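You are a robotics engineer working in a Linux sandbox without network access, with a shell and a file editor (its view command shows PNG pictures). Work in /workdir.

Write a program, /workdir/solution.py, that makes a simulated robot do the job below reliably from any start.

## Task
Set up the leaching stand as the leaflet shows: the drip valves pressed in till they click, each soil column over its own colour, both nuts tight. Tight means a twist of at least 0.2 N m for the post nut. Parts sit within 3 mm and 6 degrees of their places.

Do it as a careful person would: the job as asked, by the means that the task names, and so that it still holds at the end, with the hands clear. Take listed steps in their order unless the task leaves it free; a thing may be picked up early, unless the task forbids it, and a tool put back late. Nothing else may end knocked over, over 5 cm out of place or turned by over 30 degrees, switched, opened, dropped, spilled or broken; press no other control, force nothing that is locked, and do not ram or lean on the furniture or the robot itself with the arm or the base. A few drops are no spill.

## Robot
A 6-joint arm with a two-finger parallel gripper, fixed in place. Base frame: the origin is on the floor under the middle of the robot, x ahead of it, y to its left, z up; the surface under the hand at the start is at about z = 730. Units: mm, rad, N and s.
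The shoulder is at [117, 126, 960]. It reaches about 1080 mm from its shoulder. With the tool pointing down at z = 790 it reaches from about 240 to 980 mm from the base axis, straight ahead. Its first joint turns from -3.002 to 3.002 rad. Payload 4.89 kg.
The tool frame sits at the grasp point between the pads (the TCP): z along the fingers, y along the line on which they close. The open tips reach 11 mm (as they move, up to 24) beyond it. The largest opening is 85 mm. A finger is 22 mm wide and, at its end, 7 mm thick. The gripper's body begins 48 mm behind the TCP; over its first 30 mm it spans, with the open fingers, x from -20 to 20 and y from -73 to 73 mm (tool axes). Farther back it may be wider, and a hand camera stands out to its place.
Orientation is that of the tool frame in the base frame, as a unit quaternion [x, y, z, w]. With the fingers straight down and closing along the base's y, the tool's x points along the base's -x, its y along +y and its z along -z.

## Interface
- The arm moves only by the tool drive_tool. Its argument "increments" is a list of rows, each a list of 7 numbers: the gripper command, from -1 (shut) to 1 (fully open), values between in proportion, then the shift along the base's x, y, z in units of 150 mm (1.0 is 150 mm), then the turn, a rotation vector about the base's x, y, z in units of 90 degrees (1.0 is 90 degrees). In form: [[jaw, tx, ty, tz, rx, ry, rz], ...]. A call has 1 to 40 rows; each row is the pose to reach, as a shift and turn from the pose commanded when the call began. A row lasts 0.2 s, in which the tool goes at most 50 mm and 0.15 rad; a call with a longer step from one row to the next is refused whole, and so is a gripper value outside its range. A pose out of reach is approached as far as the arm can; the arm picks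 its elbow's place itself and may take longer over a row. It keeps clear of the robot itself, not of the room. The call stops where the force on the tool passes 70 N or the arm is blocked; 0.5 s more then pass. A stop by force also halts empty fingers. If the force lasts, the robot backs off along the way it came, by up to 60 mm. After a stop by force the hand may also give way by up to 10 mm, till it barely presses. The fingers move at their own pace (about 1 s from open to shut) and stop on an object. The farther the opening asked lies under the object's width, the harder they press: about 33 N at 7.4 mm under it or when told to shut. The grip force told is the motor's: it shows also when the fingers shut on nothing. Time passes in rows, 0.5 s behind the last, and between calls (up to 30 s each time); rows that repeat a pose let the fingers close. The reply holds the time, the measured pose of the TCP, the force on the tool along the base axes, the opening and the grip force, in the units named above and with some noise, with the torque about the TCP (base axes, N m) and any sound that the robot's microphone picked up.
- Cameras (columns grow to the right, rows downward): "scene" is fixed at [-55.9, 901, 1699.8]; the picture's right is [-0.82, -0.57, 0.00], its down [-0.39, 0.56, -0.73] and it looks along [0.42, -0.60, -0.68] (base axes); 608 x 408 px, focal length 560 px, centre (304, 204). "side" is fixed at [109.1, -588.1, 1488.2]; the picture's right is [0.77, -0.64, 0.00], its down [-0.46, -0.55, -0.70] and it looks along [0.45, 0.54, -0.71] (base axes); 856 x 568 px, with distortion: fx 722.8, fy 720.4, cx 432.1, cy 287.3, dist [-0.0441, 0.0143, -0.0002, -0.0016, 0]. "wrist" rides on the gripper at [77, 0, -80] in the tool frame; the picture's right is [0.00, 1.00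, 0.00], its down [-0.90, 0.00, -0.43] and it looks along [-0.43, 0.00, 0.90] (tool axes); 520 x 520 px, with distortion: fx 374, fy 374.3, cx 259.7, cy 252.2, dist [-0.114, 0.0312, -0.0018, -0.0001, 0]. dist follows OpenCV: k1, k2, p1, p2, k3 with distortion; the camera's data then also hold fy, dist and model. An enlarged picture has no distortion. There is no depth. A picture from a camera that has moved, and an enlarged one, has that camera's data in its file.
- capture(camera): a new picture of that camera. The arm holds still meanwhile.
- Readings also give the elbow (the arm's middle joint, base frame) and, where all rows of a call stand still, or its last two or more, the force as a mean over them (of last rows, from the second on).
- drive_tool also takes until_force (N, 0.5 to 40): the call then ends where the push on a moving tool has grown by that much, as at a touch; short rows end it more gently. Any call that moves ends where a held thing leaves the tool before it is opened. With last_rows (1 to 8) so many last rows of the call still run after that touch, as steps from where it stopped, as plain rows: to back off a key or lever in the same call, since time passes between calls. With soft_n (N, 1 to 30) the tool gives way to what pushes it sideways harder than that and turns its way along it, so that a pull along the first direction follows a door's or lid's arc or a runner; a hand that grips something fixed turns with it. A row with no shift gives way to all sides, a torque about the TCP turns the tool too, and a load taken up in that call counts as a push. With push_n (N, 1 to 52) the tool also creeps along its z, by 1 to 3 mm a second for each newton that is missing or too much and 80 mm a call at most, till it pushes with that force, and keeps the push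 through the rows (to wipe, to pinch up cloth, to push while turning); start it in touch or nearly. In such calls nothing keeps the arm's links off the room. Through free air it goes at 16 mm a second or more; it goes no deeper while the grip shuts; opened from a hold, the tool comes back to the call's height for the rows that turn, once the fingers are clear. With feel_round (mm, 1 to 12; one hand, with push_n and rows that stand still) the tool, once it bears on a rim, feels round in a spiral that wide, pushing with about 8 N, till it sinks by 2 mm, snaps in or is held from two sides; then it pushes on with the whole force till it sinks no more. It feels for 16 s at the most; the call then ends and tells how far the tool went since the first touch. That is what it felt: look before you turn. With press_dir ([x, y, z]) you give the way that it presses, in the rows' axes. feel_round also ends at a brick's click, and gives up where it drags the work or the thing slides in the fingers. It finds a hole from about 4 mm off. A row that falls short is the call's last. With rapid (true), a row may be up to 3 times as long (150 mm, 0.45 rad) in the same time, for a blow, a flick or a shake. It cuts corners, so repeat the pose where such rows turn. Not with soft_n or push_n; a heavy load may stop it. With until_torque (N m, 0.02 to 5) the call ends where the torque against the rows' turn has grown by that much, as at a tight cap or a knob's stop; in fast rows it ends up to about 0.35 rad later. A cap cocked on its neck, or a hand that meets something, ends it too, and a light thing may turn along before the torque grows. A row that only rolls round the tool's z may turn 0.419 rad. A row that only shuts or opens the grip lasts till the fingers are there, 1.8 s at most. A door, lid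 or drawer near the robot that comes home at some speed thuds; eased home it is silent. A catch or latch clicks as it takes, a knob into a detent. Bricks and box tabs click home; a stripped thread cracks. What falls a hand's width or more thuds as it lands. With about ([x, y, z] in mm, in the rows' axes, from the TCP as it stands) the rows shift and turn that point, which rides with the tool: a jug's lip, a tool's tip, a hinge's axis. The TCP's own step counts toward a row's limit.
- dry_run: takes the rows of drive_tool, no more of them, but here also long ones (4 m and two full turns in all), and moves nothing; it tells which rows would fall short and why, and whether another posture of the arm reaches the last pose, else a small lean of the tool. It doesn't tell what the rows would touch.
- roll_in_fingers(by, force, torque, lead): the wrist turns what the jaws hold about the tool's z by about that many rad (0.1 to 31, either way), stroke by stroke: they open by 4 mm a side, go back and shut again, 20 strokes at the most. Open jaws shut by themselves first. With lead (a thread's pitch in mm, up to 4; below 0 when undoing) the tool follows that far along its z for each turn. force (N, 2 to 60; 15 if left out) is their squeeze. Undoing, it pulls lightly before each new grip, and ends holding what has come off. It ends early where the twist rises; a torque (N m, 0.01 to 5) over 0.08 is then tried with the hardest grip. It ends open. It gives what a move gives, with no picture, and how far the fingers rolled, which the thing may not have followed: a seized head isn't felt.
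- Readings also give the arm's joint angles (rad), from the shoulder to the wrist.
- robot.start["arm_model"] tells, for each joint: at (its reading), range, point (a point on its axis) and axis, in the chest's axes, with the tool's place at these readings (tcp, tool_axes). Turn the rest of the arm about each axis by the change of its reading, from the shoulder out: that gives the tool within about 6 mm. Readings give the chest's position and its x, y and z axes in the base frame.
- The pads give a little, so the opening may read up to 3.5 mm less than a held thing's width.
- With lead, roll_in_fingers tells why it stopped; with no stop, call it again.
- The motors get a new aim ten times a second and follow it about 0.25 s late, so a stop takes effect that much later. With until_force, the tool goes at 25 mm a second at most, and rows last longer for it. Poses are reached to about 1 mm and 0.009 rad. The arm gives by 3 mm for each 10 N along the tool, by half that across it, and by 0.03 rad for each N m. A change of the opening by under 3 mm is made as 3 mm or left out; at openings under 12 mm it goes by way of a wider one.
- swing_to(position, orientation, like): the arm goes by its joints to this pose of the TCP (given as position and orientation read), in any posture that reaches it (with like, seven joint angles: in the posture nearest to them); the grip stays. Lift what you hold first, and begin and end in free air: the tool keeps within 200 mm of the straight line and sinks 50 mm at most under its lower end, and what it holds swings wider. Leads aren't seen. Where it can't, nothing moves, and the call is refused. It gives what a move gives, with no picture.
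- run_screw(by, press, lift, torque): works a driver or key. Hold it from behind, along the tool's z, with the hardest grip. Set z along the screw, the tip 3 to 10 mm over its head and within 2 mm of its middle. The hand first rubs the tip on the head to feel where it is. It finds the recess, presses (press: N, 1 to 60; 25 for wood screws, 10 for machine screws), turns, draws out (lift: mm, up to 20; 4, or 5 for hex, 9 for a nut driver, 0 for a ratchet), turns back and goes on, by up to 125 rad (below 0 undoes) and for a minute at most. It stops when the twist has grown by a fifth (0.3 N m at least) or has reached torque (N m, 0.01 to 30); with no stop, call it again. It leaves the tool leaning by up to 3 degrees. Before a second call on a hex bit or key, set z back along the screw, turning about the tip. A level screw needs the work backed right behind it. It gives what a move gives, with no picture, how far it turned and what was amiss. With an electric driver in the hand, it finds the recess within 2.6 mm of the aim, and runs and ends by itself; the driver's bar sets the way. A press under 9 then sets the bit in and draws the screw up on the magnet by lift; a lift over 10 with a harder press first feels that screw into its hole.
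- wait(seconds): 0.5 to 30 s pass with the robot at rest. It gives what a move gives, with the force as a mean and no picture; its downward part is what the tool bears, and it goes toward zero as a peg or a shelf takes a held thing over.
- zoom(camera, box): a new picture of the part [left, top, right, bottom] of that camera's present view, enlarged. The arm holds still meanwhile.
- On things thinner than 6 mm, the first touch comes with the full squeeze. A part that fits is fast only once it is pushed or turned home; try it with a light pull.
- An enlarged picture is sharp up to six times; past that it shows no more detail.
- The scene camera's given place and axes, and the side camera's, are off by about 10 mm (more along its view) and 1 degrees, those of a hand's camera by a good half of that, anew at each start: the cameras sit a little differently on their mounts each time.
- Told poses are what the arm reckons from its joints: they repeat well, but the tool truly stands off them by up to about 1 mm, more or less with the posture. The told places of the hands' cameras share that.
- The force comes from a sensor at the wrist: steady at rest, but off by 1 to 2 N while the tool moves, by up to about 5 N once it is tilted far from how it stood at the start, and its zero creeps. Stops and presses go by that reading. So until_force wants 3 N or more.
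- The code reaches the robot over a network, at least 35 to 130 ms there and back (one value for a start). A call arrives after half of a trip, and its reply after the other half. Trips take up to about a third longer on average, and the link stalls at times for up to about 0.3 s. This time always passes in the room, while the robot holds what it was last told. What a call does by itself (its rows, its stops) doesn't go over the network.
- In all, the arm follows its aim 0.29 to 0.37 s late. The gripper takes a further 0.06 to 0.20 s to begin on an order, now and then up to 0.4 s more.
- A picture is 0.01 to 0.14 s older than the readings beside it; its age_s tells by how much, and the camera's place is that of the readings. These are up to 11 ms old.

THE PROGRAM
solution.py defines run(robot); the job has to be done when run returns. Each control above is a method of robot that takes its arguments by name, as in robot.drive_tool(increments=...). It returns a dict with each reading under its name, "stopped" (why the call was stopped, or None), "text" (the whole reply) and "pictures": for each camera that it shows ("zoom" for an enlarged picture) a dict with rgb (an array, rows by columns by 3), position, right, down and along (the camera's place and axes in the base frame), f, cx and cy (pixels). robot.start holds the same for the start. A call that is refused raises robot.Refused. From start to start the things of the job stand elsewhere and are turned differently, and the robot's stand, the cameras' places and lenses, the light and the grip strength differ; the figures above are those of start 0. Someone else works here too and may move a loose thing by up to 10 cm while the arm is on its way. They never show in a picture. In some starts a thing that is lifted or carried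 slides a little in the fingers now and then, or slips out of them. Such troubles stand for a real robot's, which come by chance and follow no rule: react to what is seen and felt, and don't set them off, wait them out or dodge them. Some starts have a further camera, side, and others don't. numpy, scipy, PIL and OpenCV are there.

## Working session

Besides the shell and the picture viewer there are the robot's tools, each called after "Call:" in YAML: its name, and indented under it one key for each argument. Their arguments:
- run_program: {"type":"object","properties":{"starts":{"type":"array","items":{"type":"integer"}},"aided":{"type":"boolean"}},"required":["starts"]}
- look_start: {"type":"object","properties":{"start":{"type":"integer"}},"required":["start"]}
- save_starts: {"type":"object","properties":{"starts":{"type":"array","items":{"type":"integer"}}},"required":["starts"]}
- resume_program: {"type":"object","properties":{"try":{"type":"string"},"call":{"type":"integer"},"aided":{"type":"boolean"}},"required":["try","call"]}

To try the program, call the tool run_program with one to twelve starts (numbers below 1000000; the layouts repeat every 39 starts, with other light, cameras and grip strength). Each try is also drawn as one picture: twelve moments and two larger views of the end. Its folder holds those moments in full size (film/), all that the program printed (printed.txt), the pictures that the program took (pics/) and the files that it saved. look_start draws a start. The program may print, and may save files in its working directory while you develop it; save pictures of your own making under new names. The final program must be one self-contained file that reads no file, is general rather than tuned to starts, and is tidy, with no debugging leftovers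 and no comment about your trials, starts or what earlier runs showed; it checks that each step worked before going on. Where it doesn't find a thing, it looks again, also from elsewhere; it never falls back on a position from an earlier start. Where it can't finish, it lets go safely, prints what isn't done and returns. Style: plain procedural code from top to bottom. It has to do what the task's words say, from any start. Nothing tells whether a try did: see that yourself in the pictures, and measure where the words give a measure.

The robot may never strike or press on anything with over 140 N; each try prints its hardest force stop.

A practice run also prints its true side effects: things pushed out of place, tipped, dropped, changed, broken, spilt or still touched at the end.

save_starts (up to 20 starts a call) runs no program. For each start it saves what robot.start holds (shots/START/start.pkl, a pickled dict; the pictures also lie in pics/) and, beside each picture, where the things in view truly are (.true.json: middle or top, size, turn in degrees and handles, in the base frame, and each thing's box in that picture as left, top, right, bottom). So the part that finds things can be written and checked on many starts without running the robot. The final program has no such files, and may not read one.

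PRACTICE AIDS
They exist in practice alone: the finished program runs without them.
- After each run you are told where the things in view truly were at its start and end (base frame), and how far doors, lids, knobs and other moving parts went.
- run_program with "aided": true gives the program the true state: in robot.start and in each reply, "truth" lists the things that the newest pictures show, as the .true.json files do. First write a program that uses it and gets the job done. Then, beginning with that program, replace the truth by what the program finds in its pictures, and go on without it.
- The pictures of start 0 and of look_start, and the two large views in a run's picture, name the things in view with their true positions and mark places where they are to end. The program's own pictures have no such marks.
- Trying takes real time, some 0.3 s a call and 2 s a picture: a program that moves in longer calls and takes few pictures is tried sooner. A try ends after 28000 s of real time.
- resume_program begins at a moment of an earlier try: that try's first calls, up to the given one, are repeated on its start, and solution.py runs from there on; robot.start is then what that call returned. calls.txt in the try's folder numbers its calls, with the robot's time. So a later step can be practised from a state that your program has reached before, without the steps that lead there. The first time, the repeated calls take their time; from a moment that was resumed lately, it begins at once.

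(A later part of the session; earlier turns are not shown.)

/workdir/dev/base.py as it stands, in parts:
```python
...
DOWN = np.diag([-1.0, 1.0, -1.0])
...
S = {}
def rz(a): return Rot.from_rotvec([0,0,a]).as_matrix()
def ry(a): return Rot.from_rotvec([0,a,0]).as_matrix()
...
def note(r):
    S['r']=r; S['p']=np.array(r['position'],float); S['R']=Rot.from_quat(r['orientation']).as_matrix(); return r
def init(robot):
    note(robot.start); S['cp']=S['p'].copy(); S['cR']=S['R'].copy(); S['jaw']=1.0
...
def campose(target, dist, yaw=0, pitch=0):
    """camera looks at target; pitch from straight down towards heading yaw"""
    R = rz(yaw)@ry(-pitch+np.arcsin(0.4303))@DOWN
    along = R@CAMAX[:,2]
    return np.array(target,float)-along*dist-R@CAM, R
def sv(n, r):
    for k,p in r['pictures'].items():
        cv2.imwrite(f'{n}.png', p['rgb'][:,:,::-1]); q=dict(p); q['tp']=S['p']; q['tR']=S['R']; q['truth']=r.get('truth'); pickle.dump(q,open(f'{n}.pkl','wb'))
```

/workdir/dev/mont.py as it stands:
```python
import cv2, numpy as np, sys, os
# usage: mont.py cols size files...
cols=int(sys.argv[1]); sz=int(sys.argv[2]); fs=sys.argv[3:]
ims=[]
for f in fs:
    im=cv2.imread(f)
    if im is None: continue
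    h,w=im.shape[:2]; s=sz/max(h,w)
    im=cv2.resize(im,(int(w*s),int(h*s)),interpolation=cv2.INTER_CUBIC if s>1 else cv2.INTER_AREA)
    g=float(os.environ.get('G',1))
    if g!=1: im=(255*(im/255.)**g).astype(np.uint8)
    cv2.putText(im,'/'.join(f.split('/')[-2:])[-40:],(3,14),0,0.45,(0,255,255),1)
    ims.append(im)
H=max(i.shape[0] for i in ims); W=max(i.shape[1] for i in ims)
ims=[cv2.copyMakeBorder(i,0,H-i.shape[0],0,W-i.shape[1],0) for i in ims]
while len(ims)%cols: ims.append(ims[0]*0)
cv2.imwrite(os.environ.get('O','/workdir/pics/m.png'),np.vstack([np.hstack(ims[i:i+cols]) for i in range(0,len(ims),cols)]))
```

```bash
cd /workdir; cat >> dev/base.py <<'EOF'
Z=np.array([0,0,1.0])
def ik(p,R):
    zt=R[:,2]; W=np.array(p)-242*zt-[60,0,960]
    rho=np.hypot(W[0],W[1])
    if rho<160: return None
    q1=np.arctan2(W[1],W[0])-np.arcsin(134/rho)
    u=np.array([np.cos(q1),np.sin(q1),0]); v=np.array([-u[1],u[0],0])
    q6=np.arccos(np.clip(zt@v,-1,1)); phi=np.arctan2(-zt@u,-zt[2])
    e=np.cos(phi)*u-np.sin(phi)*Z
    a,b=W@u-100*np.cos(phi),W[2]+100*np.sin(phi)
    c=(a*a+b*b-425**2-392**2)/(2*425*392)
    if abs(c)>1: return None
    q4=np.arccos(c); q2=np.arctan2(a,b)-np.arctan2(392*np.sin(q4),425+392*c)
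    q7=np.arctan2(R[:,0]@np.cross(e,zt),-R[:,0]@e)
    return np.array([q1,q2,0,q4,q2+q4-phi,q6,q7])
def euler(R): return Rot.from_matrix(R@DOWN).as_euler('ZYX')
def frome(e): return Rot.from_euler('ZYX',e).as_matrix()@DOWN
def mv(robot,p=None,R=None,w=None,step=45,hold=0,verbose=False,**kw):
    p0,R0=S['p'],S['R']
    p=p0 if p is None else np.array(p,float); R=R0 if R is None else R
    if w is not None: S['jaw']=float(np.clip(w/42.5-1,-1,1))
    e0,e1=euler(R0),euler(R); q0,q1=ik(p0,R0),ik(p,R)
    if q1 is None: print('unreachable',p); return None
    want=(q1[0]-q1[6])-(q0[0]-q0[6])
    e1[0]+=2*np.pi*np.round((want-(e1[0]-e0[0]))/(2*np.pi))
    n=int(max(1,np.ceil(np.linalg.norm(p-p0)/step),np.ceil(np.linalg.norm(e1-e0)/0.135)))
    if n+hold>40:
        mv(robot,(p+p0)/2,frome((e0+e1)/2),step=step,**kw); return mv(robot,p,R,step=step,hold=hold,verbose=verbose,**kw)
    rows=[[S['jaw'],*((p-p0)*k/n/150),*(Rot.from_matrix(frome(e0+(e1-e0)*k/n)@R0.T).as_rotvec()/(np.pi/2))] for k in range(1,n+1)]
    rows+=[rows[-1]]*hold
    r=note(robot.drive_tool(increments=[[float(x) for x in q] for q in rows],**kw))
    err=S['p']-p
    if verbose or r['stopped'] or np.linalg.norm(err)>4: print('mv',np.round(p,1),brief(r))
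    return r
def brief(r):
    return ' | '.join(l for l in r['text'].split('\n') if not l.startswith(('chest','elbow','joint','orientation')))
EOF
cat dev/base.py - > solution.py <<'EOF'
def run(robot):
    init(robot)
    def shot(n,tg,d,yaw,pitch,half):
        p,R=campose(tg,d,np.radians(yaw),np.radians(pitch))
        q=ik(p,R)
        if q is None or q[3]>2.7 or abs(q[6])>2.95: print('skip',n,q); return
        mv(robot,[*S['p'][:2],max(1000,S['p'][2])]); mv(robot,[*p[:2],max(1000,p[2])],R)
        r=mv(robot,p,R,hold=2)
        e1=S['p']-p; a1=Rot.from_matrix(S['R']@R.T).as_rotvec()
        r=mv(robot,p,R,hold=1)
        print(n,np.round(e1,1),np.round(a1,3),np.round(S['p']-p,1),np.round(Rot.from_matrix(S['R']@R.T).as_rotvec(),3),np.round(np.array(r['joint angles'])-ik(S['p'],S['R']),3))
        sv(n,robot.zoom(camera='wrist',box=[260-half,252-half,260+half,252+half]))
    shot('valve_top',[528,-213,748],220,0,0,55)
    shot('valve_a',[528,-213,748],260,0,45,50)
    shot('valve_b',[375,-260,740],260,-120,55,50)
    shot('nut_top',[448,-141,745],220,0,0,45)
    shot('nut_side',[403,-318,745],260,90,75,45)
    shot('col_side',[446,-286,779],260,70,75,80)
    shot('cup_side',[447,-221,758],300,65,75,45)
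    shot('col_top',[446,-286,779],260,0,0,45)
    shot('cuplie_top',[671,-393,747],260,0,0,55)
    shot('cuplie_a',[671,-393,747],260,90,60,55)
    shot('hold_side',[505,-200,750],330,80,70,90)
    shot('hold2_side',[660,-260,750],320,80,70,90)
    shot('post_side',[418,4,815],320,-100,70,120)
    shot('post_top',[418,4,870],250,-100,75,45)
    shot('vial_side',[465,316,765],260,-90,75,60)
    shot('vial_top',[465,316,765],260,0,0,45)
    shot('viallie_top',[743,344,745],260,0,0,60)
    shot('viallie_a',[743,344,745],260,0,35,60)
    shot('bar_top',[450,445,750],260,0,0,110)
    shot('bar_side',[460,445,750],300,-90,75,110)
    shot('stand_top',[531,67,750],330,-61,0,200)
    print(robot.dry_run(increments=[[1,5,0,0,0,0,0]]))
    print(robot.dry_run(increments=[[1,0.2,0,0,0,0,0]]))
EOF
```

```text
(no output)
```

Call:
run_program:
  starts: [0]
  aided: true

```text
start 0: the program ran to its end; ended at 130 s after 98 calls; force stops 0; side effects: none; picture: runs/006_start0/film.png
truly, at the start (base frame, mm): leaching stand middle [531.0, 67.0, 807.0], turned 29.0 degrees; collecting vial middle [465.0, 316.0, 765.0], turned 14.0 degrees; collecting vial middle [537.0, 319.0, 765.0], turned 46.0 degrees; collecting vial middle [743.0, 344.0, 745.0], turned 96.0 degrees; collecting vial middle [618.0, 275.0, 765.0], turned -165.0 degrees; valve bar middle [543.0, 409.0, 751.0], turned 2.0 degrees; guide bar middle [541.0, 479.0, 750.0], turned 2.0 degrees; red soil column middle [526.0, -317.0, 779.0], turned 156.0 degrees; reservoir cup middle [447.0, -221.0, 758.0], turned -97.0 degrees; yellow soil column middle [446.0, -286.0, 779.0], turned -135.0 degrees; reservoir cup middle [694.0, -200.0, 758.0], turned 84.0 degrees; green soil column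 middle [618.0, -144.0, 779.0], turned 90.0 degrees; reservoir cup middle [559.0, -166.0, 758.0], turned 163.0 degrees; blue soil column middle [704.0, -155.0, 772.0], turned 160.0 degrees; reservoir cup middle [671.0, -393.0, 747.0], turned 5.0 degrees; drip valve middle [708.0, -287.0, 741.0], turned 71.0 degrees
truly, at the end (base frame, mm): leaching stand middle [531.0, 67.0, 807.0], turned 29.0 degrees; collecting vial middle [465.0, 316.0, 765.0], turned 14.0 degrees; collecting vial middle [537.0, 319.0, 765.0], turned 46.0 degrees; collecting vial middle [743.0, 344.0, 745.0], turned 96.0 degrees; collecting vial middle [618.0, 275.0, 765.0], turned -165.0 degrees; valve bar middle [543.0, 409.0, 751.0], turned 2.0 degrees; guide bar middle [541.0, 479.0, 750.0], turned 2.0 degrees; red soil column middle [526.0, -317.0, 779.0], turned 156.0 degrees; reservoir cup middle [447.0, -221.0, 758.0], turned -97.0 degrees; yellow soil column middle [446.0, -286.0, 779.0], turned -135.0 degrees; reservoir cup middle [694.0, -200.0, 758.0], turned 84.0 degrees; green soil column middle [618.0, -144.0, 779.0], turned 90.0 degrees; reservoir cup middle [559.0, -166.0, 758.0], turned 163.0 degrees; blue soil column middle [704.0, -155.0, 772.0], turned 160.0 degrees; reservoir cup middle [671.0, -393.0, 747.0], turned 5.0 degrees; drip valve middle [708.0, -287.0, 741.0], turned 71.0 degrees
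0, 20.0, 42.0], 'yaw': 71.0, 'tilt': 96, 'foot_top_z': [726.0, 755.0]}], 'pictures': {}}
{'stopped': None, 'text': 'every row is in reach', 'every row is in reach': '', 'truth': [{'name': 'leaching stand', 'centre': [531.0, 67.0, 807.0], 'size': [290.0, 80.0, 155.0], 'yaw': 29.0, 'tilt': 0, 'foot_top_z': [730.0, 885.0]}, {'name': 'collecting vial', 'centre': [465.0, 316.0, 765.0], 'size': [30.0, 30.0, 55.0], 'yaw': 14.0, 'tilt': 0, 'foot_top_z': [738.0, 793.0]}, {'name': 'collecting vial', 'centre': [537.0, 319.0, 765.0], 'size': [30.0, 30.0, 55.0], 'yaw': 46.0, 'tilt': 0, 'foot_top_z': [738.0, 793.0]}, {'name': 'collecting vial', 'centre': [743.0, 344.0, 745.0], 'size': [30.0, 30.0, 55.0], 'yaw': 96.0, 'tilt': 91, 'foot_top_z': [729.0, 760.0]}, {'name': 'collecting vial', 'centre': [618.0, 275.0, 765.0], 'size': [30.0, 30.0, 55.0], 'yaw': -165.0, 'tilt': 0, 'foot_top_z': [738.0, 793.0]}, {'name': 'valve bar', 'centre': [543.0, 409.0, 751.0], 'size': [290.0, 36.0, 12.0], 'yaw': 2.0, 'tilt': 0, 'foot_top_z': [745.0, 757.0]}, {'name': 'guide bar', 'centre': [541.0, 479.0, 750.0], 'size': [290.0, 40.0, 10.0], 'yaw': 2.0, 'tilt': 0, 'foot_top_z': [745.0, 755.0]}, {'name': 'red soil column', 'centre': [526.0, -317.0, 779.0], 'size': [24.0, 24.0, 83.0], 'yaw': 156.0, 'tilt': 0, 'foot_top_z': [738.0, 821.0]}, {'name': 'reservoir cup', 'centre': [447.0, -221.0, 758.0], 'size': [36.0, 36.0, 40.0], 'yaw': -97.0, 'tilt': 0, 'foot_top_z': [738.0, 778.0]}, {'name': 'yellow soil column', 'centre': [446.0, -286.0, 779.0], 'size': [24.0, 24.0, 83.0], 'yaw': -135.0, 'tilt': 0, 'foot_top_z': [738.0, 821.0]}, {'name': 'reservoir cup', 'centre': [694.0, -200.0, 758.0], 'size': [36.0, 36.0, 40.0], 'yaw': 84.0, 'tilt': 0, 'foot_top_z': [738.0, 778.0]}, {'name': 'green soil column', 'centre':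 [618.0, -144.0, 779.0], 'size': [24.0, 24.0, 83.0], 'yaw': 90.0, 'tilt': 0, 'foot_top_z': [738.0, 821.0]}, {'name': 'reservoir cup', 'centre': [559.0, -166.0, 758.0], 'size': [36.0, 36.0, 40.0], 'yaw': 163.0, 'tilt': 0, 'foot_top_z': [738.0, 778.0]}, {'name': 'blue soil column', 'centre': [704.0, -155.0, 772.0], 'size': [24.0, 24.0, 83.0], 'yaw': 160.0, 'tilt': 0, 'foot_top_z': [730.0, 813.0]}, {'name': 'reservoir cup', 'centre': [671.0, -393.0, 747.0], 'size': [36.0, 36.0, 40.0], 'yaw': 5.0, 'tilt': 90, 'foot_top_z': [725.0, 769.0]}, {'name': 'drip valve', 'centre': [708.0, -287.0, 741.0], 'size': [20.0, 20.0, 42.0], 'yaw': 71.0, 'tilt': 96, 'foot_top_z': [726.0, 755.0]}], 'pictures': {}}
```

```bash
cd /workdir/runs/006_start0; cat printed.txt | cut -c1-600;  G=0.7 python3 ../../dev/mont.py 4 480 valve_top.png valve_a.png valve_b.png nut_side.png cup_side.png cuplie_top.png cuplie_a.png col_side.png hold_side.png hold2_side.png post_side.png post_top.png;  G=0.7 O=/workdir/pics/m2.png python3 ../../dev/mont.py 4 480  vial_side.png vial_top.png viallie_top.png viallie_a.png bar_top.png bar_side.png stand_top.png
```

```text
valve_top [-0.7 -1.4  0.5] [0.    0.003 0.   ] [ 0.4  0.8 -0.6] [ 0.004 -0.005 -0.001] [-0.    -0.     0.    -0.002 -0.    -0.002 -0.001]
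valve_a [-0.6  0.4  0.3] [ 0.006 -0.001  0.003] [ 0.  -0.5  0.3] [-0.001  0.005 -0.008] [ 0.001 -0.     0.    -0.    -0.001  0.001 -0.001]
valve_b [-0.2  0.   0.1] [0.001 0.002 0.003] [ 1.3 -0.1 -0. ] [0.001 0.002 0.003] [ 0.     0.     0.    -0.001  0.001  0.001  0.002]
nut_top [-0.6 -0.2  0.1] [-0.002  0.001  0.002] [0.5 0.6 0.1] [-0.002  0.001  0.002] [-0.001  0.     0.     0.001  0.001  0.     0.   ]
nut_side [ 0.6  0.4 -0.5] [-0.    -0.004  0.008] [-0.5 -0.3 -0.3] [-0.    -0.005 -0.002] [ 0.001 -0.001  0.    -0.001 -0.001  0.     0.   ]
col_side [-0.3 -0.3  0.4] [-0.002  0.005  0.001] [-0.4 -0.3 -0.4] [ 0.005 -0.004 -0.001] [ 0.    -0.     0.     0.    -0.     0.001 -0.001]
cup_side [ 0.   0.1 -0.1] [-0.     0.003 -0.004] [0.  0.1 0. ] [-0.     0.003 -0.004] [ 0.    -0.     0.    -0.001 -0.     0.    -0.   ]
col_top [-0.1 -0.1 -0.2] [ 0.003 -0.003 -0.003] [ 0.  -0.1 -0.2] [-0.002  0.003 -0.002] [ 0.001 -0.     0.    -0.001 -0.001 -0.001  0.   ]
cuplie_top [-0.6  0.  -0.4] [-0.005  0.005  0.005] [-0.6 -0.1 -0.4] [-0.001 -0.001 -0.004] [ 0.    -0.001  0.    -0.001 -0.    -0.001 -0.002]
unreachable [ 671.         -509.39324427 1000.        ]
cuplie_a [ 0.2 -0.1 -0.9] [-0.001  0.001  0.002] [0.3 0.2 0.2] [-0.001  0.001  0.002] [ 0.001 -0.001  0.     0.002  0.002  0.    -0.   ]
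unreachable [ 671.3 -509.2 1000. ]
hold_side [-0.  -0.8 -0.2] [ 0.001  0.001 -0.001] [ 0.8 -0.2 -0. ] [ 0.001  0.001 -0.001] [-0.002  0.001  0.     0.001  0.001  0.     0.   ]
hold2_side [ 0.2 -0.1  0.5] [-0.002 -0.    -0.003] [-0.2 -0.1 -0.5] [-0.002  0.001 -0.006] [-0.001  0.001  0.    -0.001 -0.001  0.001 -0.   ]
post_side [-0.  -1.1 -0.5] [0.011 0.003 0.   ] [0.1 0.4 0.3] [ 0.004 -0.003 -0.   ] [ 0.001 -0.     0.     0.001  0.     0.    -0.001]
post_top [-0.1  0.4 -0.5] [-0.001 -0.001  0.007] [-0.3  0.2  0.5] [-0.002  0.001 -0.004] [-0.    -0.001  0.     0.     0.003  0.001 -0.001]
vial_side [ 0.2 -0.1 -0. ] [-0.004  0.    -0.003] [ 0.2 -0.1 -0. ] [0.005 0.005 0.007] [ 0.     0.001  0.    -0.002 -0.001 -0.     0.001]
vial_top [ 0.5 -0.2 -0.2] [ 0.001 -0.003  0.004] [-0.4  0.4  0.1] [ 0.001 -0.003  0.004] [-0.001  0.001  0.     0.001  0.     0.     0.002]
unreachable [ 778.08439031  344.         1000.        ]
viallie_top [-0.1 -0.3 -1. ] [ 0.001  0.007 -0.006] [-0.5 -0.1  0.1] [ 0.001 -0.005  0.004] [ 0.     0.005  0.    -0.009 -0.004  0.     0.001]
unreachable [ 777.6  343.9 1000. ]
viallie_a [ 0.4  0.4 -0.1] [-0.001 -0.002 -0.006] [ 0.4  0.3 -0. ] [-0.002 -0.004  0.004] [-0.     0.001  0.    -0.001 -0.003 -0.     0.002]
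bar_top [ 0.9 -0.3  0.1] [ 0.012  0.005 -0.003] [-0.4  0.   0.2] [-0.009  0.001 -0.002] [-0.    -0.001  0.     0.001  0.    -0.001 -0.001]
skip bar_side None
stand_top [ 0.1 -0.7  0.5] [-0.001 -0.007  0.004] [-0.5  0.1  0.3] [ 0.001  0.005 -0.007] [-0.     0.001  0.    -0.001 -0.002  0.001 -0.002]
{'stopped': None, 'text': 'would fall short: row 1 (row 1: joint 3 at its end (1 is at the shoulder); short by 410.0 mm and 0.0 rad; no clear posture reaches the last pose from here)', 'would fall short': 'row 1 (row 1: joint 3 at its end (1 is at the shoulder); short by 410.0 mm and 0.0 rad; no clear posture reaches the last pose from here)', 'truth': [{'name': 'leaching stand', 'centre': [531.0, 67.0, 807.0], 'size': [290.0, 80.0, 155.0], 'yaw': 29.0, 'tilt': 0, 'foot_top_z': [730.0, 885.0]}, {'name': 'collecting vial', 'centre': [465.0, 316.0, 765.0], 'size': [30.0, 30.0, 55.0], 'yaw': 14.0
{'stopped': None, 'text': 'every row is in reach', 'every row is in reach': '', 'truth': [{'name': 'leaching stand', 'centre': [531.0, 67.0, 807.0], 'size': [290.0, 80.0, 155.0], 'yaw': 29.0, 'tilt': 0, 'foot_top_z': [730.0, 885.0]}, {'name': 'collecting vial', 'centre': [465.0, 316.0, 765.0], 'size': [30.0, 30.0, 55.0], 'yaw': 14.0, 'tilt': 0, 'foot_top_z': [738.0, 793.0]}, {'name': 'collecting vial', 'centre': [537.0, 319.0, 765.0], 'size': [30.0, 30.0, 55.0], 'yaw': 46.0, 'tilt': 0, 'foot_top_z': [738.0, 793.0]}, {'name': 'collecting vial', 'centre': [743.0, 344.0, 745.0], 'size': [30.0, 30[ WARN:0@0.087] global loadsave.cpp:275 findDecoder imread_('bar_side.png'): can't open/read file: check file path/integrity
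```

View /workdir/pics/m.png

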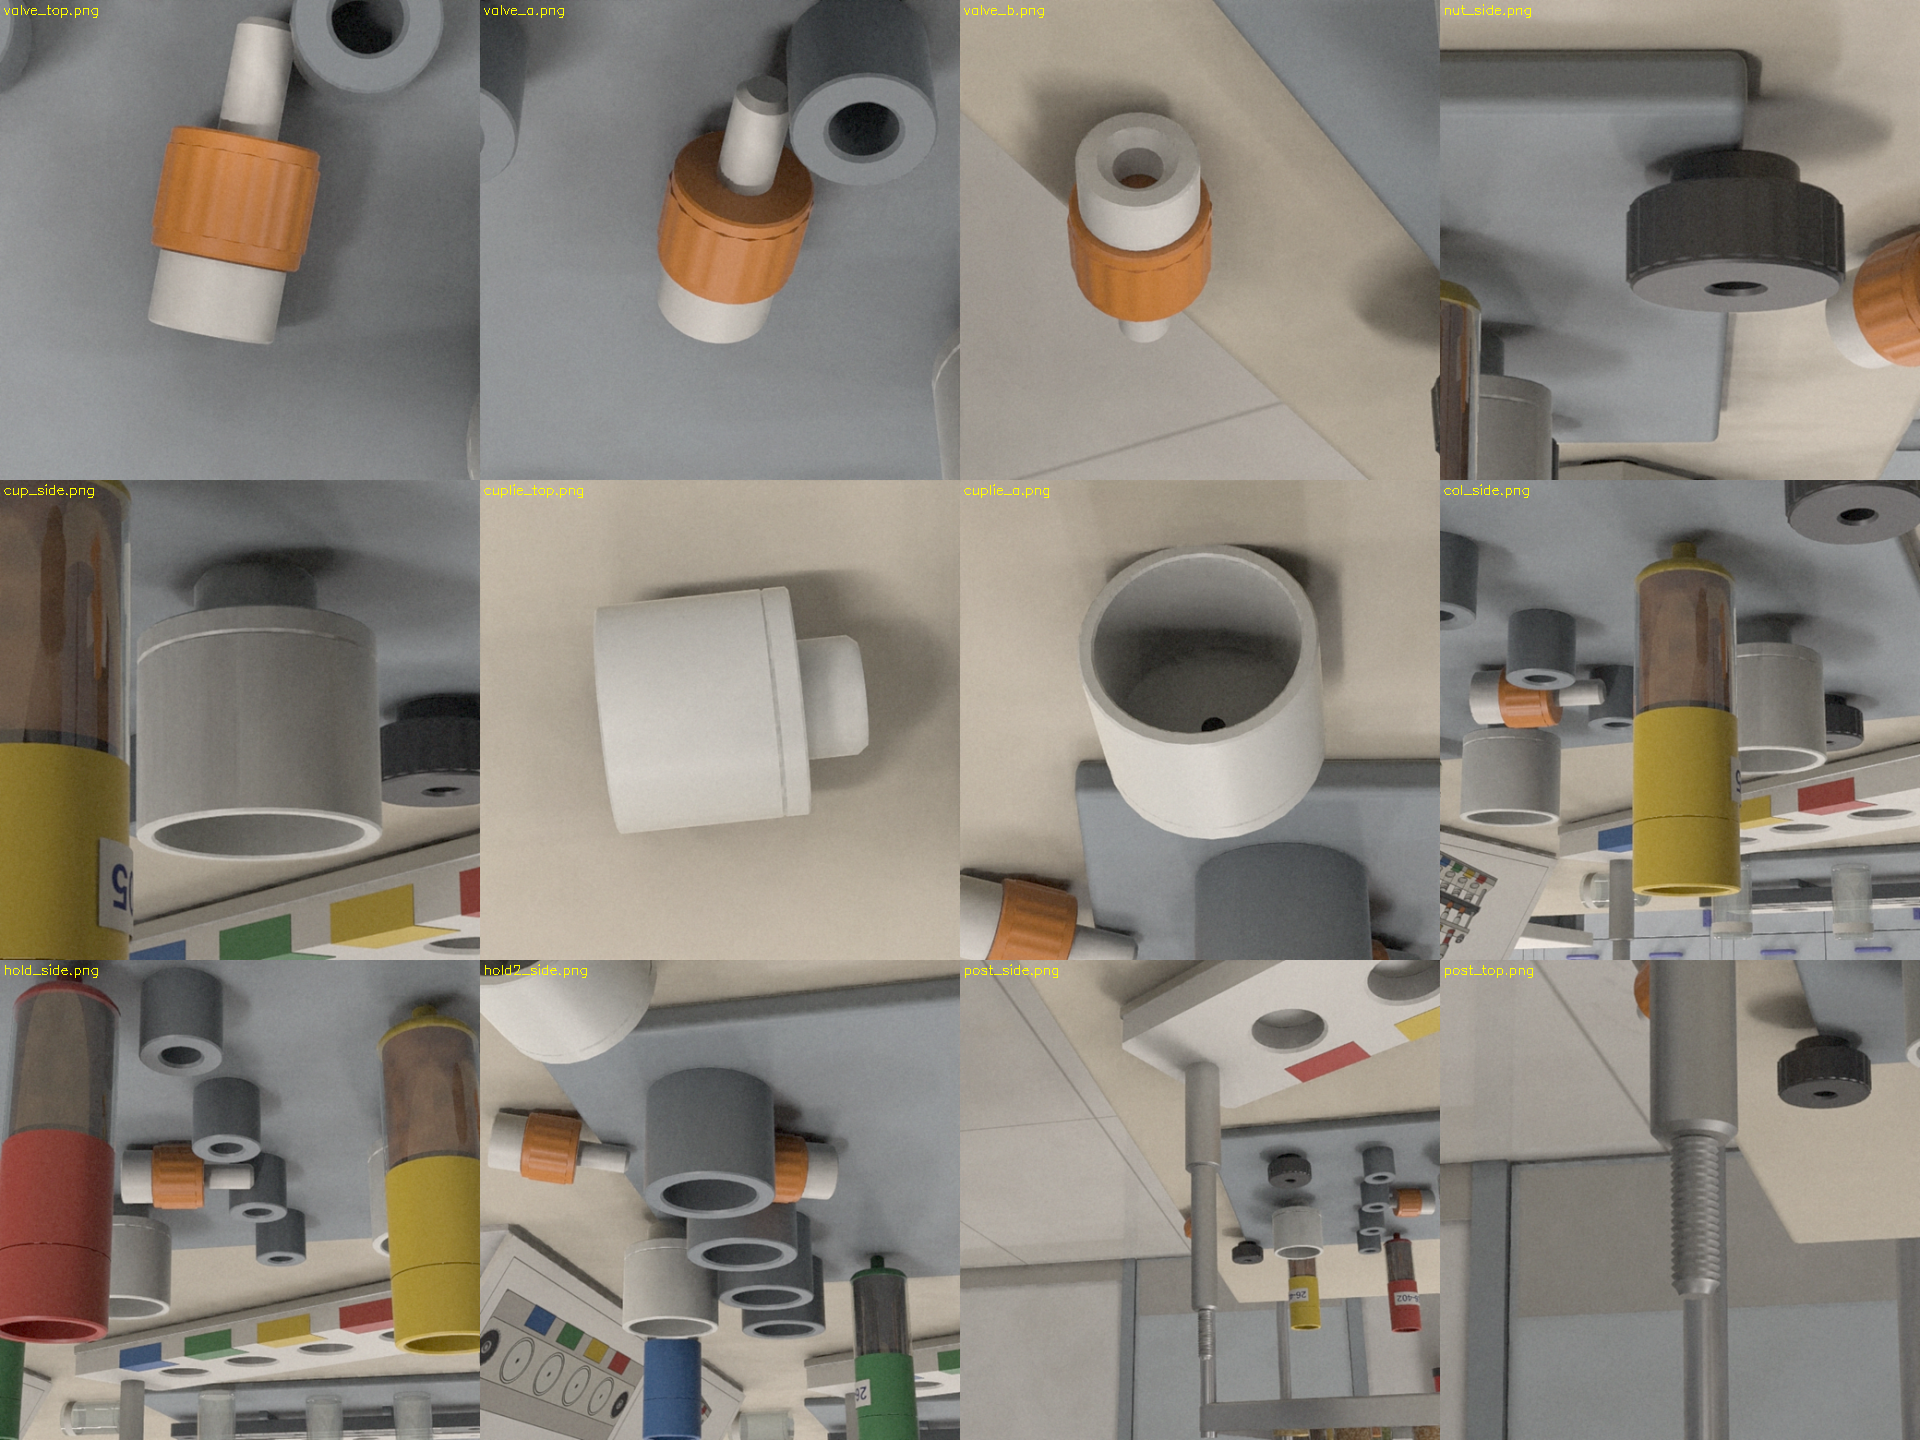

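View /workdir/pics/m2.png

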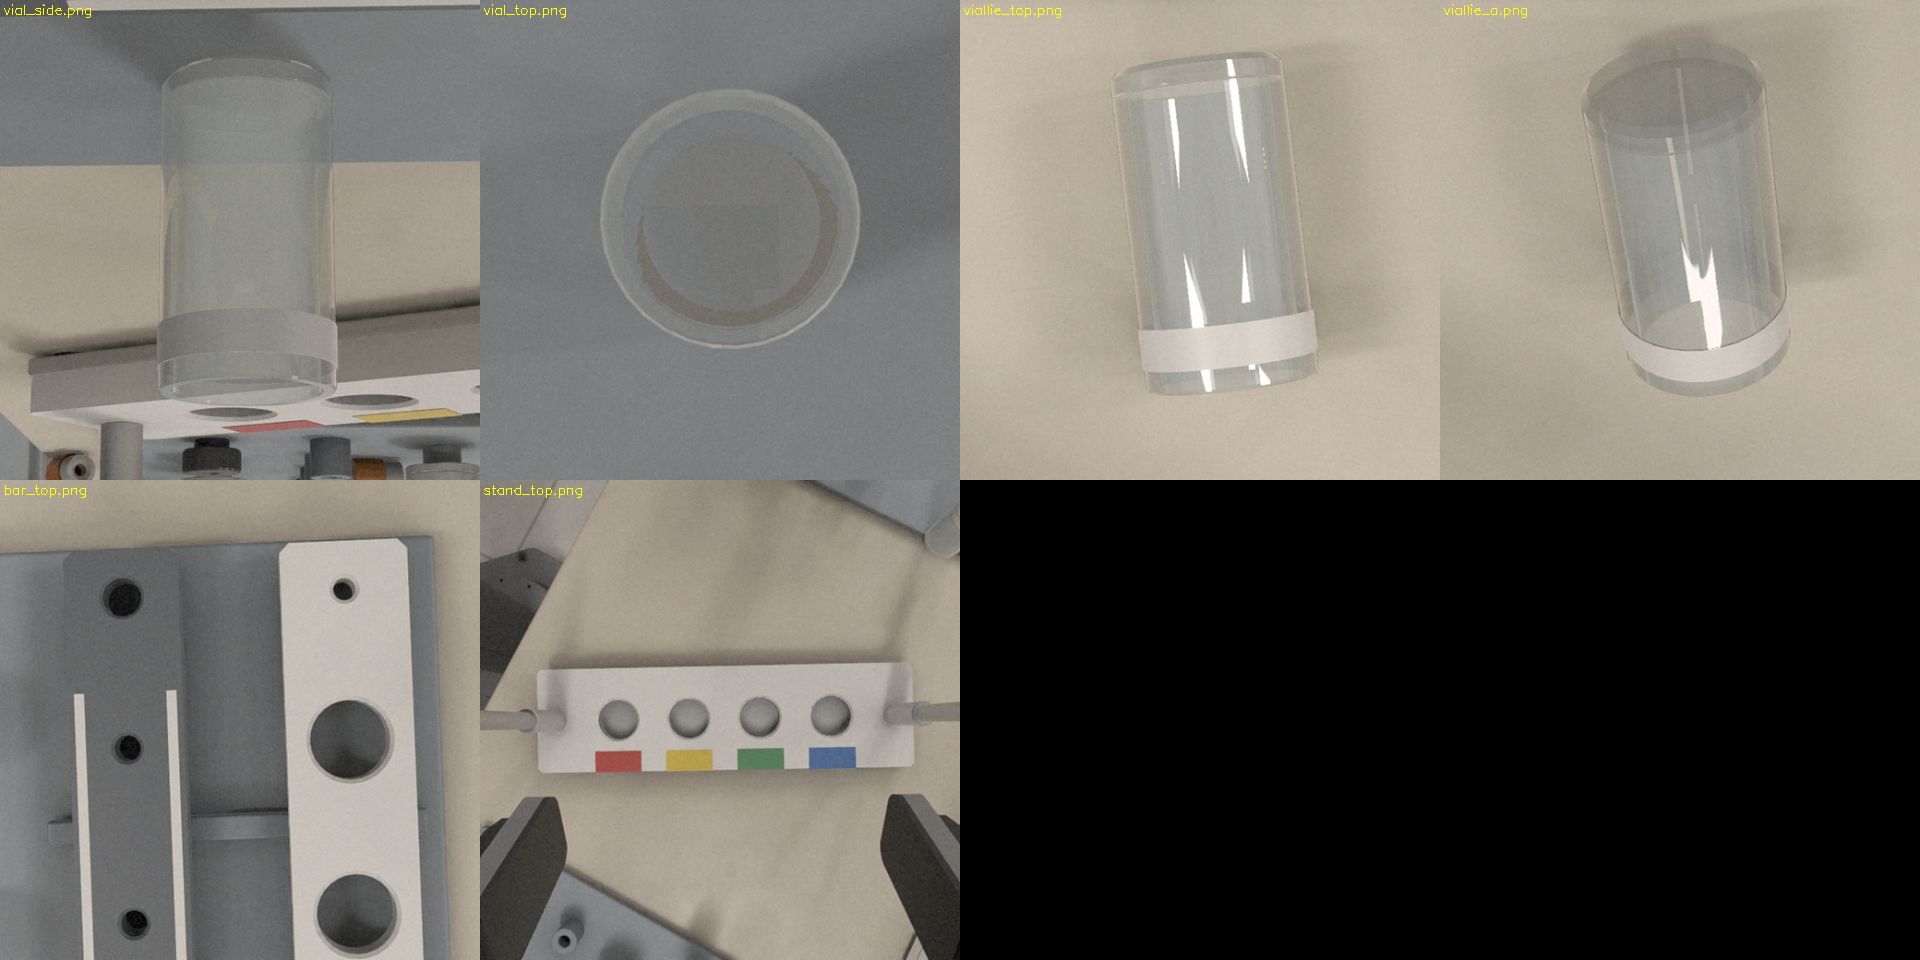

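```bash
cd /workdir; python3 -c "
import pickle, numpy as np
from scipy.spatial.transform import Rotation as Rot
for i in range(0,26,3):
    s=pickle.load(open(f'shots/{i}/start.pkl','rb')); w=s['pictures']['wrist']
    R=Rot.from_quat(s['orientation']).as_matrix()
    print(np.round(R.T@(w['position']-s['position']),1), np.round(R.T@w['along'],4), w['f'],w['fy'],w['cx'],w['cy'],w['dist'], s['pictures']['scene']['position'])
"
cat dev/base.py - > solution.py <<'EOF'
def run(robot):
    init(robot)
    st=[t for t in robot.start['truth'] if 'stand' in t['name']][0]
    sx,sy=st['centre'][:2]
    V=[]
    def keep(n,r):
        q=dict(r['pictures']['zoom']); q['name']=n; q['tp']=S['p']; q['tR']=S['R']; V.append(q)
    for y in (-20,140):
        mv(robot,[520,y,1130],DOWN,hold=1); keep('find',robot.zoom(camera='wrist',box=[50,0,470,420]))
    for yaw,pitch in ((0,15),(0,50),(75,40),(150,20),(-75,40),(-140,20)):
        p,R=campose([sx,sy,750],350,np.radians(yaw),np.radians(pitch))
        q=ik(p,R)
        if q is None or q[3]>2.7 or q[3]<0.3 or abs(q[6])>2.95: continue
        mv(robot,p,R,hold=2); keep('cal',robot.zoom(camera='wrist',box=[90,80,430,420]))
    k=1
    for dy in (430,290,150,-150,-290,-430):
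        for dx in (-230,-100,30)[::k]:
            p=np.array([sx+dx+77,sy+dy,1050.]); 
            for lean in np.arange(0,0.7,0.1):
                R=ry(-lean)@DOWN; pp=p-[320*np.sin(lean),0,320*(1-np.cos(lean))]; q=ik(pp,R)
                if q is not None and q[3]>0.45: break
            mv(robot,pp,R,hold=1); keep('survey',robot.zoom(camera='wrist',box=[100,0,420,320]))
        k=-k
    pickle.dump(V,open('views.pkl','wb'))
    if abs(sx-531)<1 and abs(sy-67)<1:
        c=robot.start['pictures']['side']
        P=np.array([560,-120,1080.]); d=(P-c['position']); d/=np.linalg.norm(d)
        y=np.cross(Z,d); y/=np.linalg.norm(y); R=np.array([-d,y,np.cross(-d,y)]).T
        for n,RR,w in (('f85',R,85),('f50',R,50),('f30',R,30),('f0',R,0),('s30',R@rz(np.pi/2),30)):
            mv(robot,P+60*R[:,2],RR,w=w,hold=6)
            u=c['cx']+c['f']*(d@c['right'])/(d@c['along']); v=c['cy']+c['f']*(d@c['down'])/(d@c['along'])
            sv('g'+n,robot.zoom(camera='side',box=[int(u-165),int(v-110),int(u+165),int(v+110)]))
        sv('gall',robot.zoom(camera='side',box=[int(u-330),max(0,int(v-330)),int(u+330),int(v+110)]))
EOF
```

```text
[ 76.8  -0.6 -79.9] [-4.303e-01 -6.000e-04  9.027e-01] 374.0 374.3 259.7 252.2 [-1.14e-01  3.12e-02 -1.80e-03 -1.00e-04  0.00e+00] [ -55.9  901.  1699.8]
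[ 76.8  -0.5 -80. ] [-4.309e-01 -2.000e-04  9.024e-01] 374.0 374.3 259.7 252.2 [-1.14e-01  3.12e-02 -1.80e-03 -1.00e-04  0.00e+00] [ 343.5  748.5 1452.6]
[ 76.9  -0.5 -79.6] [-0.4301  0.0011  0.9028] 374.0 374.3 259.7 252.2 [-1.14e-01  3.12e-02 -1.80e-03 -1.00e-04  0.00e+00] [ -43.4 -571.2 1454.9]
[ 76.5  -0.3 -80.1] [-0.4301 -0.0012  0.9027] 374.0 374.3 259.7 252.2 [-1.14e-01  3.12e-02 -1.80e-03 -1.00e-04  0.00e+00] [ 314.2 -487.1 1660.1]
[ 76.9  -0.7 -80. ] [-4.303e-01  3.000e-04  9.027e-01] 374.0 374.3 259.7 252.2 [-1.14e-01  3.12e-02 -1.80e-03 -1.00e-04  0.00e+00] [ 339.8  697.1 1568.4]
[ 76.9  -0.7 -79.8] [-0.4312 -0.0011  0.9022] 374.0 374.3 259.7 252.2 [-1.14e-01  3.12e-02 -1.80e-03 -1.00e-04  0.00e+00] [ 332.2 1103.  1723.1]
[ 76.7  -0.3 -80.1] [-4.307e-01 -5.000e-04  9.025e-01] 374.0 374.3 259.7 252.2 [-1.14e-01  3.12e-02 -1.80e-03 -1.00e-04  0.00e+00] [  42.1  512.4 1522.6]
[ 77.   -0.6 -79.9] [-4.318e-01  8.000e-04  9.020e-01] 374.0 374.3 259.7 252.2 [-1.14e-01  3.12e-02 -1.80e-03 -1.00e-04  0.00e+00] [ 186.2  634.8 1407.9]
[ 76.5  -0.8 -80.1] [-0.4286  0.0016  0.9035] 374.0 374.3 259.7 252.2 [-1.14e-01  3.12e-02 -1.80e-03 -1.00e-04  0.00e+00] [  12.  -622.9 1450. ]
```

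Call:
run_program:
  starts: [0,6,8,11,22,25]
  aided: true

```text
start 0: the program ran to its end; ended at 68 s after 61 calls; force stops 0; side effects: none; picture: runs/007_start0/film.png
truly, at the start (base frame, mm): leaching stand middle [531.0, 67.0, 807.0], turned 29.0 degrees; collecting vial middle [465.0, 316.0, 765.0], turned 14.0 degrees; collecting vial middle [537.0, 319.0, 765.0], turned 46.0 degrees; collecting vial middle [743.0, 344.0, 745.0], turned 96.0 degrees; collecting vial middle [618.0, 275.0, 765.0], turned -165.0 degrees; valve bar middle [543.0, 409.0, 751.0], turned 2.0 degrees; guide bar middle [541.0, 479.0, 750.0], turned 2.0 degrees; red soil column middle [526.0, -317.0, 779.0], turned 156.0 degrees; reservoir cup middle [447.0, -221.0, 758.0], turned -97.0 degrees; yellow soil column middle [446.0, -286.0, 779.0], turned -135.0 degrees; reservoir cup middle [694.0, -200.0, 758.0], turned 84.0 degrees; green soil column middle [618.0, -144.0, 779.0], turned 90.0 degrees; reservoir cup middle [559.0, -166.0, 758.0], turned 163.0 degrees; blue soil column middle [704.0, -155.0, 772.0], turned 160.0 degrees; reservoir cup middle [671.0, -393.0, 747.0], turned 5.0 degrees; drip valve middle [708.0, -287.0, 741.0], turned 71.0 degrees
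truly, at the end (base frame, mm): leaching stand middle [531.0, 67.0, 807.0], turned 29.0 degrees; collecting vial middle [465.0, 316.0, 765.0], turned 14.0 degrees; collecting vial middle [537.0, 319.0, 765.0], turned 46.0 degrees; collecting vial middle [743.0, 344.0, 745.0], turned 96.0 degrees; collecting vial middle [618.0, 275.0, 765.0], turned -165.0 degrees; valve bar middle [543.0, 409.0, 751.0], turned 2.0 degrees; guide bar middle [541.0, 479.0, 750.0], turned 2.0 degrees; red soil column middle [526.0, -317.0, 779.0], turned 156.0 degrees; reservoir cup middle [447.0, -221.0, 758.0], turned -97.0 degrees; yellow soil column middle [446.0, -286.0, 779.0], turned -135.0 degrees; reservoir cup middle [694.0, -200.0, 758.0], turned 84.0 degrees; green soil column middle [618.0, -144.0, 779.0], turned 90.0 degrees; reservoir cup middle [559.0, -166.0, 758.0], turned 163.0 degrees; blue soil column middle [704.0, -155.0, 772.0], turned 160.0 degrees; reservoir cup middle [671.0, -393.0, 747.0], turned 5.0 degrees; drip valve middle [708.0, -287.0, 741.0], turned 71.0 degrees

start 6: the program ran to its end; ended at 59 s after 52 calls; force stops 0; side effects: none; picture: runs/007_start6/film.png
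truly, at the start (base frame, mm): leaching stand middle [578.0, 6.0, 807.0], turned 132.0 degrees; collecting vial middle [466.0, 256.0, 765.0], turned 119.0 degrees; collecting vial middle [606.0, 243.0, 765.0], turned -166.0 degrees; collecting vial middle [643.0, 295.0, 765.0], turned -134.0 degrees; collecting vial middle [537.0, 288.0, 765.0], turned -157.0 degrees; valve bar middle [611.0, 359.0, 751.0], turned -5.0 degrees; guide bar middle [616.0, 429.0, 750.0], turned -5.0 degrees; red soil column middle [460.0, -355.0, 779.0], turned 107.0 degrees; reservoir cup middle [451.0, -148.0, 748.0], turned 7.0 degrees; yellow soil column middle [595.0, -469.0, 742.0], turned 173.0 degrees; reservoir cup middle [419.0, -415.0, 749.0], turned -63.0 degrees; green soil column middle [637.0, -275.0, 779.0], turned -60.0 degrees; reservoir cup middle [789.0, -184.0, 748.0], turned 87.0 degrees; blue soil column middle [635.0, -190.0, 779.0], turned -176.0 degrees; reservoir cup middle [652.0, -431.0, 750.0], turned 16.0 degrees; drip valve middle [528.0, -290.0, 748.0], turned 173.0 degrees
truly, at the end (base frame, mm): leaching stand middle [578.0, 6.0, 807.0], turned 132.0 degrees; collecting vial middle [466.0, 256.0, 765.0], turned 119.0 degrees; collecting vial middle [606.0, 243.0, 765.0], turned -166.0 degrees; collecting vial middle [643.0, 295.0, 765.0], turned -134.0 degrees; collecting vial middle [537.0, 288.0, 765.0], turned -157.0 degrees; valve bar middle [611.0, 359.0, 751.0], turned -5.0 degrees; guide bar middle [616.0, 429.0, 750.0], turned -5.0 degrees; red soil column middle [460.0, -355.0, 779.0], turned 107.0 degrees; reservoir cup middle [451.0, -148.0, 748.0], turned 7.0 degrees; yellow soil column middle [595.0, -469.0, 742.0], turned 173.0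 degrees; reservoir cup middle [419.0, -415.0, 749.0], turned -63.0 degrees; green soil column middle [637.0, -275.0, 779.0], turned -60.0 degrees; reservoir cup middle [789.0, -184.0, 748.0], turned 87.0 degrees; blue soil column middle [635.0, -190.0, 779.0], turned -176.0 degrees; reservoir cup middle [652.0, -431.0, 750.0], turned 16.0 degrees; drip valve middle [528.0, -290.0, 748.0], turned 173.0 degrees

start 8: the program ran to its end; ended at 61 s after 52 calls; force stops 0; side effects: none; picture: runs/007_start8/film.png
truly, at the start (base frame, mm): leaching stand middle [662.0, -3.0, 807.0], turned -134.0 degrees; collecting vial middle [588.0, 285.0, 765.0], turned 125.0 degrees; collecting vial middle [775.0, 138.0, 745.0], turned -9.0 degrees; collecting vial middle [880.0, 270.0, 744.0], turned 92.0 degrees; collecting vial middle [544.0, 217.0, 765.0], turned 156.0 degrees; valve bar middle [776.0, 317.0, 749.0], turned -2.0 degrees; guide bar middle [696.0, 395.0, 750.0], turned -2.0 degrees; red soil column middle [854.0, -357.0, 772.0], turned 81.0 degrees; reservoir cup middle [615.0, -415.0, 758.0], turned -171.0 degrees; yellow soil column middle [765.0, -213.0, 779.0], turned -159.0 degrees; reservoir cup middle [730.0, -271.0, 758.0], turned -90.0 degrees; green soil column middle [723.0, -189.0, 779.0], turned -177.0 degrees; reservoir cup middle [672.0, -303.0, 758.0], turned 68.0 degrees; blue soil column middle [908.0, -298.0, 742.0], turned 87.0 degrees; reservoir cup middle [730.0, -387.0, 758.0], turned -90.0 degrees; drip valve middle [631.0, -202.0, 748.0], turned -91.0 degrees
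truly, at the end (base frame, mm): leaching stand middle [662.0, -3.0, 807.0], turned -134.0 degrees; collecting vial middle [588.0, 285.0, 765.0], turned 125.0 degrees; collecting vial middle [775.0, 138.0, 745.0], turned -9.0 degrees; collecting vial middle [880.0, 270.0, 744.0], turned 92.0 degrees; collecting vial middle [544.0, 217.0, 765.0], turned 156.0 degrees; valve bar middle [776.0, 317.0, 749.0], turned -2.0 degrees; guide bar middle [696.0, 395.0, 750.0], turned -2.0 degrees; red soil column middle [854.0, -357.0, 772.0], turned 81.0 degrees; reservoir cup middle [615.0, -415.0, 758.0], turned -171.0 degrees; yellow soil column middle [765.0, -213.0, 779.0], turned -159.0 degrees; reservoir cup middle [730.0, -271.0, 758.0], turned -90.0 degrees; green soil column middle [723.0, -189.0, 779.0], turned -177.0 degrees; reservoir cup middle [672.0, -303.0, 758.0], turned 68.0 degrees; blue soil column middle [908.0, -298.0, 742.0], turned 87.0 degrees; reservoir cup middle [730.0, -387.0, 758.0], turned -90.0 degrees; drip valve middle [631.0, -202.0, 748.0], turned -91.0 degrees

start 11: the program ran to its end; ended at 57 s after 52 calls; force stops 0; side effects: none; picture: runs/007_start11/film.png
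truly, at the start (base frame, mm): leaching stand middle [622.0, 138.0, 807.0], turned 120.0 degrees; collecting vial middle [551.0, 297.0, 754.0], turned 0.0 degrees; collecting vial middle [622.0, 303.0, 745.0], turned 1.0 degrees; collecting vial middle [702.0, 365.0, 765.0], turned 92.0 degrees; collecting vial middle [738.0, 451.0, 765.0], turned -82.0 degrees; valve bar middle [633.0, 483.0, 751.0], turned 10.0 degrees; guide bar middle [621.0, 552.0, 750.0], turned 10.0 degrees; red soil column middle [773.0, -43.0, 779.0], turned 15.0 degrees; reservoir cup middle [510.0, -63.0, 758.0], turned 91.0 degrees; yellow soil column middle [708.0, -181.0, 779.0], turned -142.0 degrees; reservoir cup middle [810.0, -117.0, 750.0], turned 169.0 degrees; green soil column middle [561.0, -45.0, 779.0], turned -133.0 degrees; reservoir cup middle [517.0, -253.0, 758.0], turned 124.0 degrees; blue soil column middle [760.0, -123.0, 779.0], turned -90.0 degrees; reservoir cup middle [677.0, -301.0, 749.0], turned 159.0 degrees; drip valve middle [659.0, -79.0, 748.0], turned -73.0 degrees
truly, at the end (base frame, mm): leaching stand middle [622.0, 138.0, 807.0], turned 120.0 degrees; collecting vial middle [551.0, 297.0, 754.0], turned 0.0 degrees; collecting vial middle [622.0, 303.0, 745.0], turned 1.0 degrees; collecting vial middle [702.0, 365.0, 765.0], turned 92.0 degrees; collecting vial middle [738.0, 451.0, 765.0], turned -82.0 degrees; valve bar middle [633.0, 483.0, 751.0], turned 10.0 degrees; guide bar middle [621.0, 552.0, 750.0], turned 10.0 degrees; red soil column middle [773.0, -43.0, 779.0], turned 15.0 degrees; reservoir cup middle [510.0, -63.0, 758.0], turned 91.0 degrees; yellow soil column middle [708.0, -181.0, 779.0], turned -142.0 degrees; reservoir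 cup middle [810.0, -117.0, 750.0], turned 169.0 degrees; green soil column middle [561.0, -45.0, 779.0], turned -133.0 degrees; reservoir cup middle [517.0, -253.0, 758.0], turned 124.0 degrees; blue soil column middle [760.0, -123.0, 779.0], turned -90.0 degrees; reservoir cup middle [677.0, -301.0, 749.0], turned 159.0 degrees; drip valve middle [659.0, -79.0, 748.0], turned -73.0 degrees

start 22: the program ran to its end; ended at 65 s after 52 calls; force stops 0; side effects: none; picture: runs/007_start22/film.png
truly, at the start (base frame, mm): leaching stand middle [675.0, -7.0, 807.0], turned -146.0 degrees; collecting vial middle [508.0, 242.0, 765.0], turned 6.0 degrees; collecting vial middle [674.0, 192.0, 765.0], turned 164.0 degrees; collecting vial middle [483.0, 154.0, 745.0], turned -5.0 degrees; collecting vial middle [767.0, 184.0, 765.0], turned -56.0 degrees; valve bar middle [648.0, 326.0, 751.0], turned -3.0 degrees; guide bar middle [652.0, 396.0, 750.0], turned -3.0 degrees; red soil column middle [606.0, -370.0, 761.0], turned -41.0 degrees; reservoir cup middle [522.0, -380.0, 758.0], turned 61.0 degrees; yellow soil column middle [726.0, -181.0, 779.0], turned 160.0 degrees; reservoir cup middle [780.0, -233.0, 758.0], turned -8.0 degrees; green soil column middle [710.0, -361.0, 779.0], turned 0.0 degrees; reservoir cup middle [609.0, -285.0, 758.0], turned 155.0 degrees; blue soil column middle [769.0, -304.0, 779.0], turned 173.0 degrees; reservoir cup middle [495.0, -291.0, 758.0], turned -112.0 degrees; drip valve middle [712.0, -282.0, 748.0], turned -166.0 degrees
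truly, at the end (base frame, mm): leaching stand middle [675.0, -7.0, 807.0], turned -146.0 degrees; collecting vial middle [508.0, 242.0, 765.0], turned 6.0 degrees; collecting vial middle [674.0, 192.0, 765.0], turned 164.0 degrees; collecting vial middle [483.0, 154.0, 745.0], turned -5.0 degrees; collecting vial middle [767.0, 184.0, 765.0], turned -56.0 degrees; valve bar middle [648.0, 326.0, 751.0], turned -3.0 degrees; guide bar middle [652.0, 396.0, 750.0], turned -3.0 degrees; red soil column middle [606.0, -370.0, 761.0], turned -41.0 degrees; reservoir cup middle [522.0, -380.0, 758.0], turned 61.0 degrees; yellow soil column middle [726.0, -181.0, 779.0], turned 160.0 degrees; reservoir cup middle [780.0, -233.0, 758.0], turned -8.0 degrees; green soil column middle [710.0, -361.0, 779.0], turned 0.0 degrees; reservoir cup middle [609.0, -285.0, 758.0], turned 155.0 degrees; blue soil column middle [769.0, -304.0, 779.0], turned 173.0 degrees; reservoir cup middle [495.0, -291.0, 758.0], turned -112.0 degrees; drip valve middle [712.0, -282.0, 748.0], turned -166.0 degrees

start 25: the program ran to its end; ended at 59 s after 52 calls; force stops 0; side effects: none; picture: runs/007_start25/film.png
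truly, at the start (base frame, mm): leaching stand middle [629.0, 0.0, 807.0], turned 83.0 degrees; collecting vial middle [774.0, 168.0, 744.0], turned -178.0 degrees; collecting vial middle [602.0, 216.0, 765.0], turned -59.0 degrees; collecting vial middle [627.0, 357.0, 765.0], turned 106.0 degrees; collecting vial middle [702.0, 172.0, 744.0], turned -12.0 degrees; valve bar middle [518.0, 222.0, 744.0], turned 96.0 degrees; guide bar middle [656.0, 410.0, 750.0], turned -1.0 degrees; red soil column middle [786.0, -396.0, 779.0], turned -120.0 degrees; reservoir cup middle [691.0, -217.0, 758.0], turned 110.0 degrees; yellow soil column middle [579.0, -337.0, 779.0], turned -109.0 degrees; reservoir cup middle [508.0, -193.0, 758.0], turned 94.0 degrees; green soil column middle [598.0, -405.0, 779.0], turned 54.0 degrees; reservoir cup middle [567.0, -272.0, 758.0], turned -55.0 degrees; blue soil column middle [739.0, -480.0, 742.0], turned 180.0 degrees; reservoir cup middle [680.0, -387.0, 758.0], turned -90.0 degrees; drip valve middle [634.0, -329.0, 748.0], turned -25.0 degrees
truly, at the end (base frame, mm): leaching stand middle [629.0, 0.0, 807.0], turned 83.0 degrees; collecting vial middle [774.0, 168.0, 744.0], turned -178.0 degrees; collecting vial middle [602.0, 216.0, 765.0], turned -59.0 degrees; collecting vial middle [627.0, 357.0, 765.0], turned 106.0 degrees; collecting vial middle [702.0, 172.0, 744.0], turned -12.0 degrees; valve bar middle [518.0, 222.0, 744.0], turned 96.0 degrees; guide bar middle [656.0, 410.0, 750.0], turned -1.0 degrees; red soil column middle [786.0, -396.0, 779.0], turned -120.0 degrees; reservoir cup middle [691.0, -217.0, 758.0], turned 110.0 degrees; yellow soil column middle [579.0, -337.0, 779.0], turned -109.0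 degrees; reservoir cup middle [508.0, -193.0, 758.0], turned 94.0 degrees; green soil column middle [598.0, -405.0, 779.0], turned 54.0 degrees; reservoir cup middle [567.0, -272.0, 758.0], turned -55.0 degrees; blue soil column middle [739.0, -480.0, 742.0], turned 180.0 degrees; reservoir cup middle [680.0, -387.0, 758.0], turned -90.0 degrees; drip valve middle [634.0, -329.0, 748.0], turned -25.0 degrees
```

```bash
cd /workdir; ls runs; df -h . | tail -1
```

```text
003_start0
004_start0
005_start0
006_start0
007_start0
007_start11
007_start22
007_start25
007_start6
007_start8
/dev/vda        252G  1.8G   80G   3% /
```

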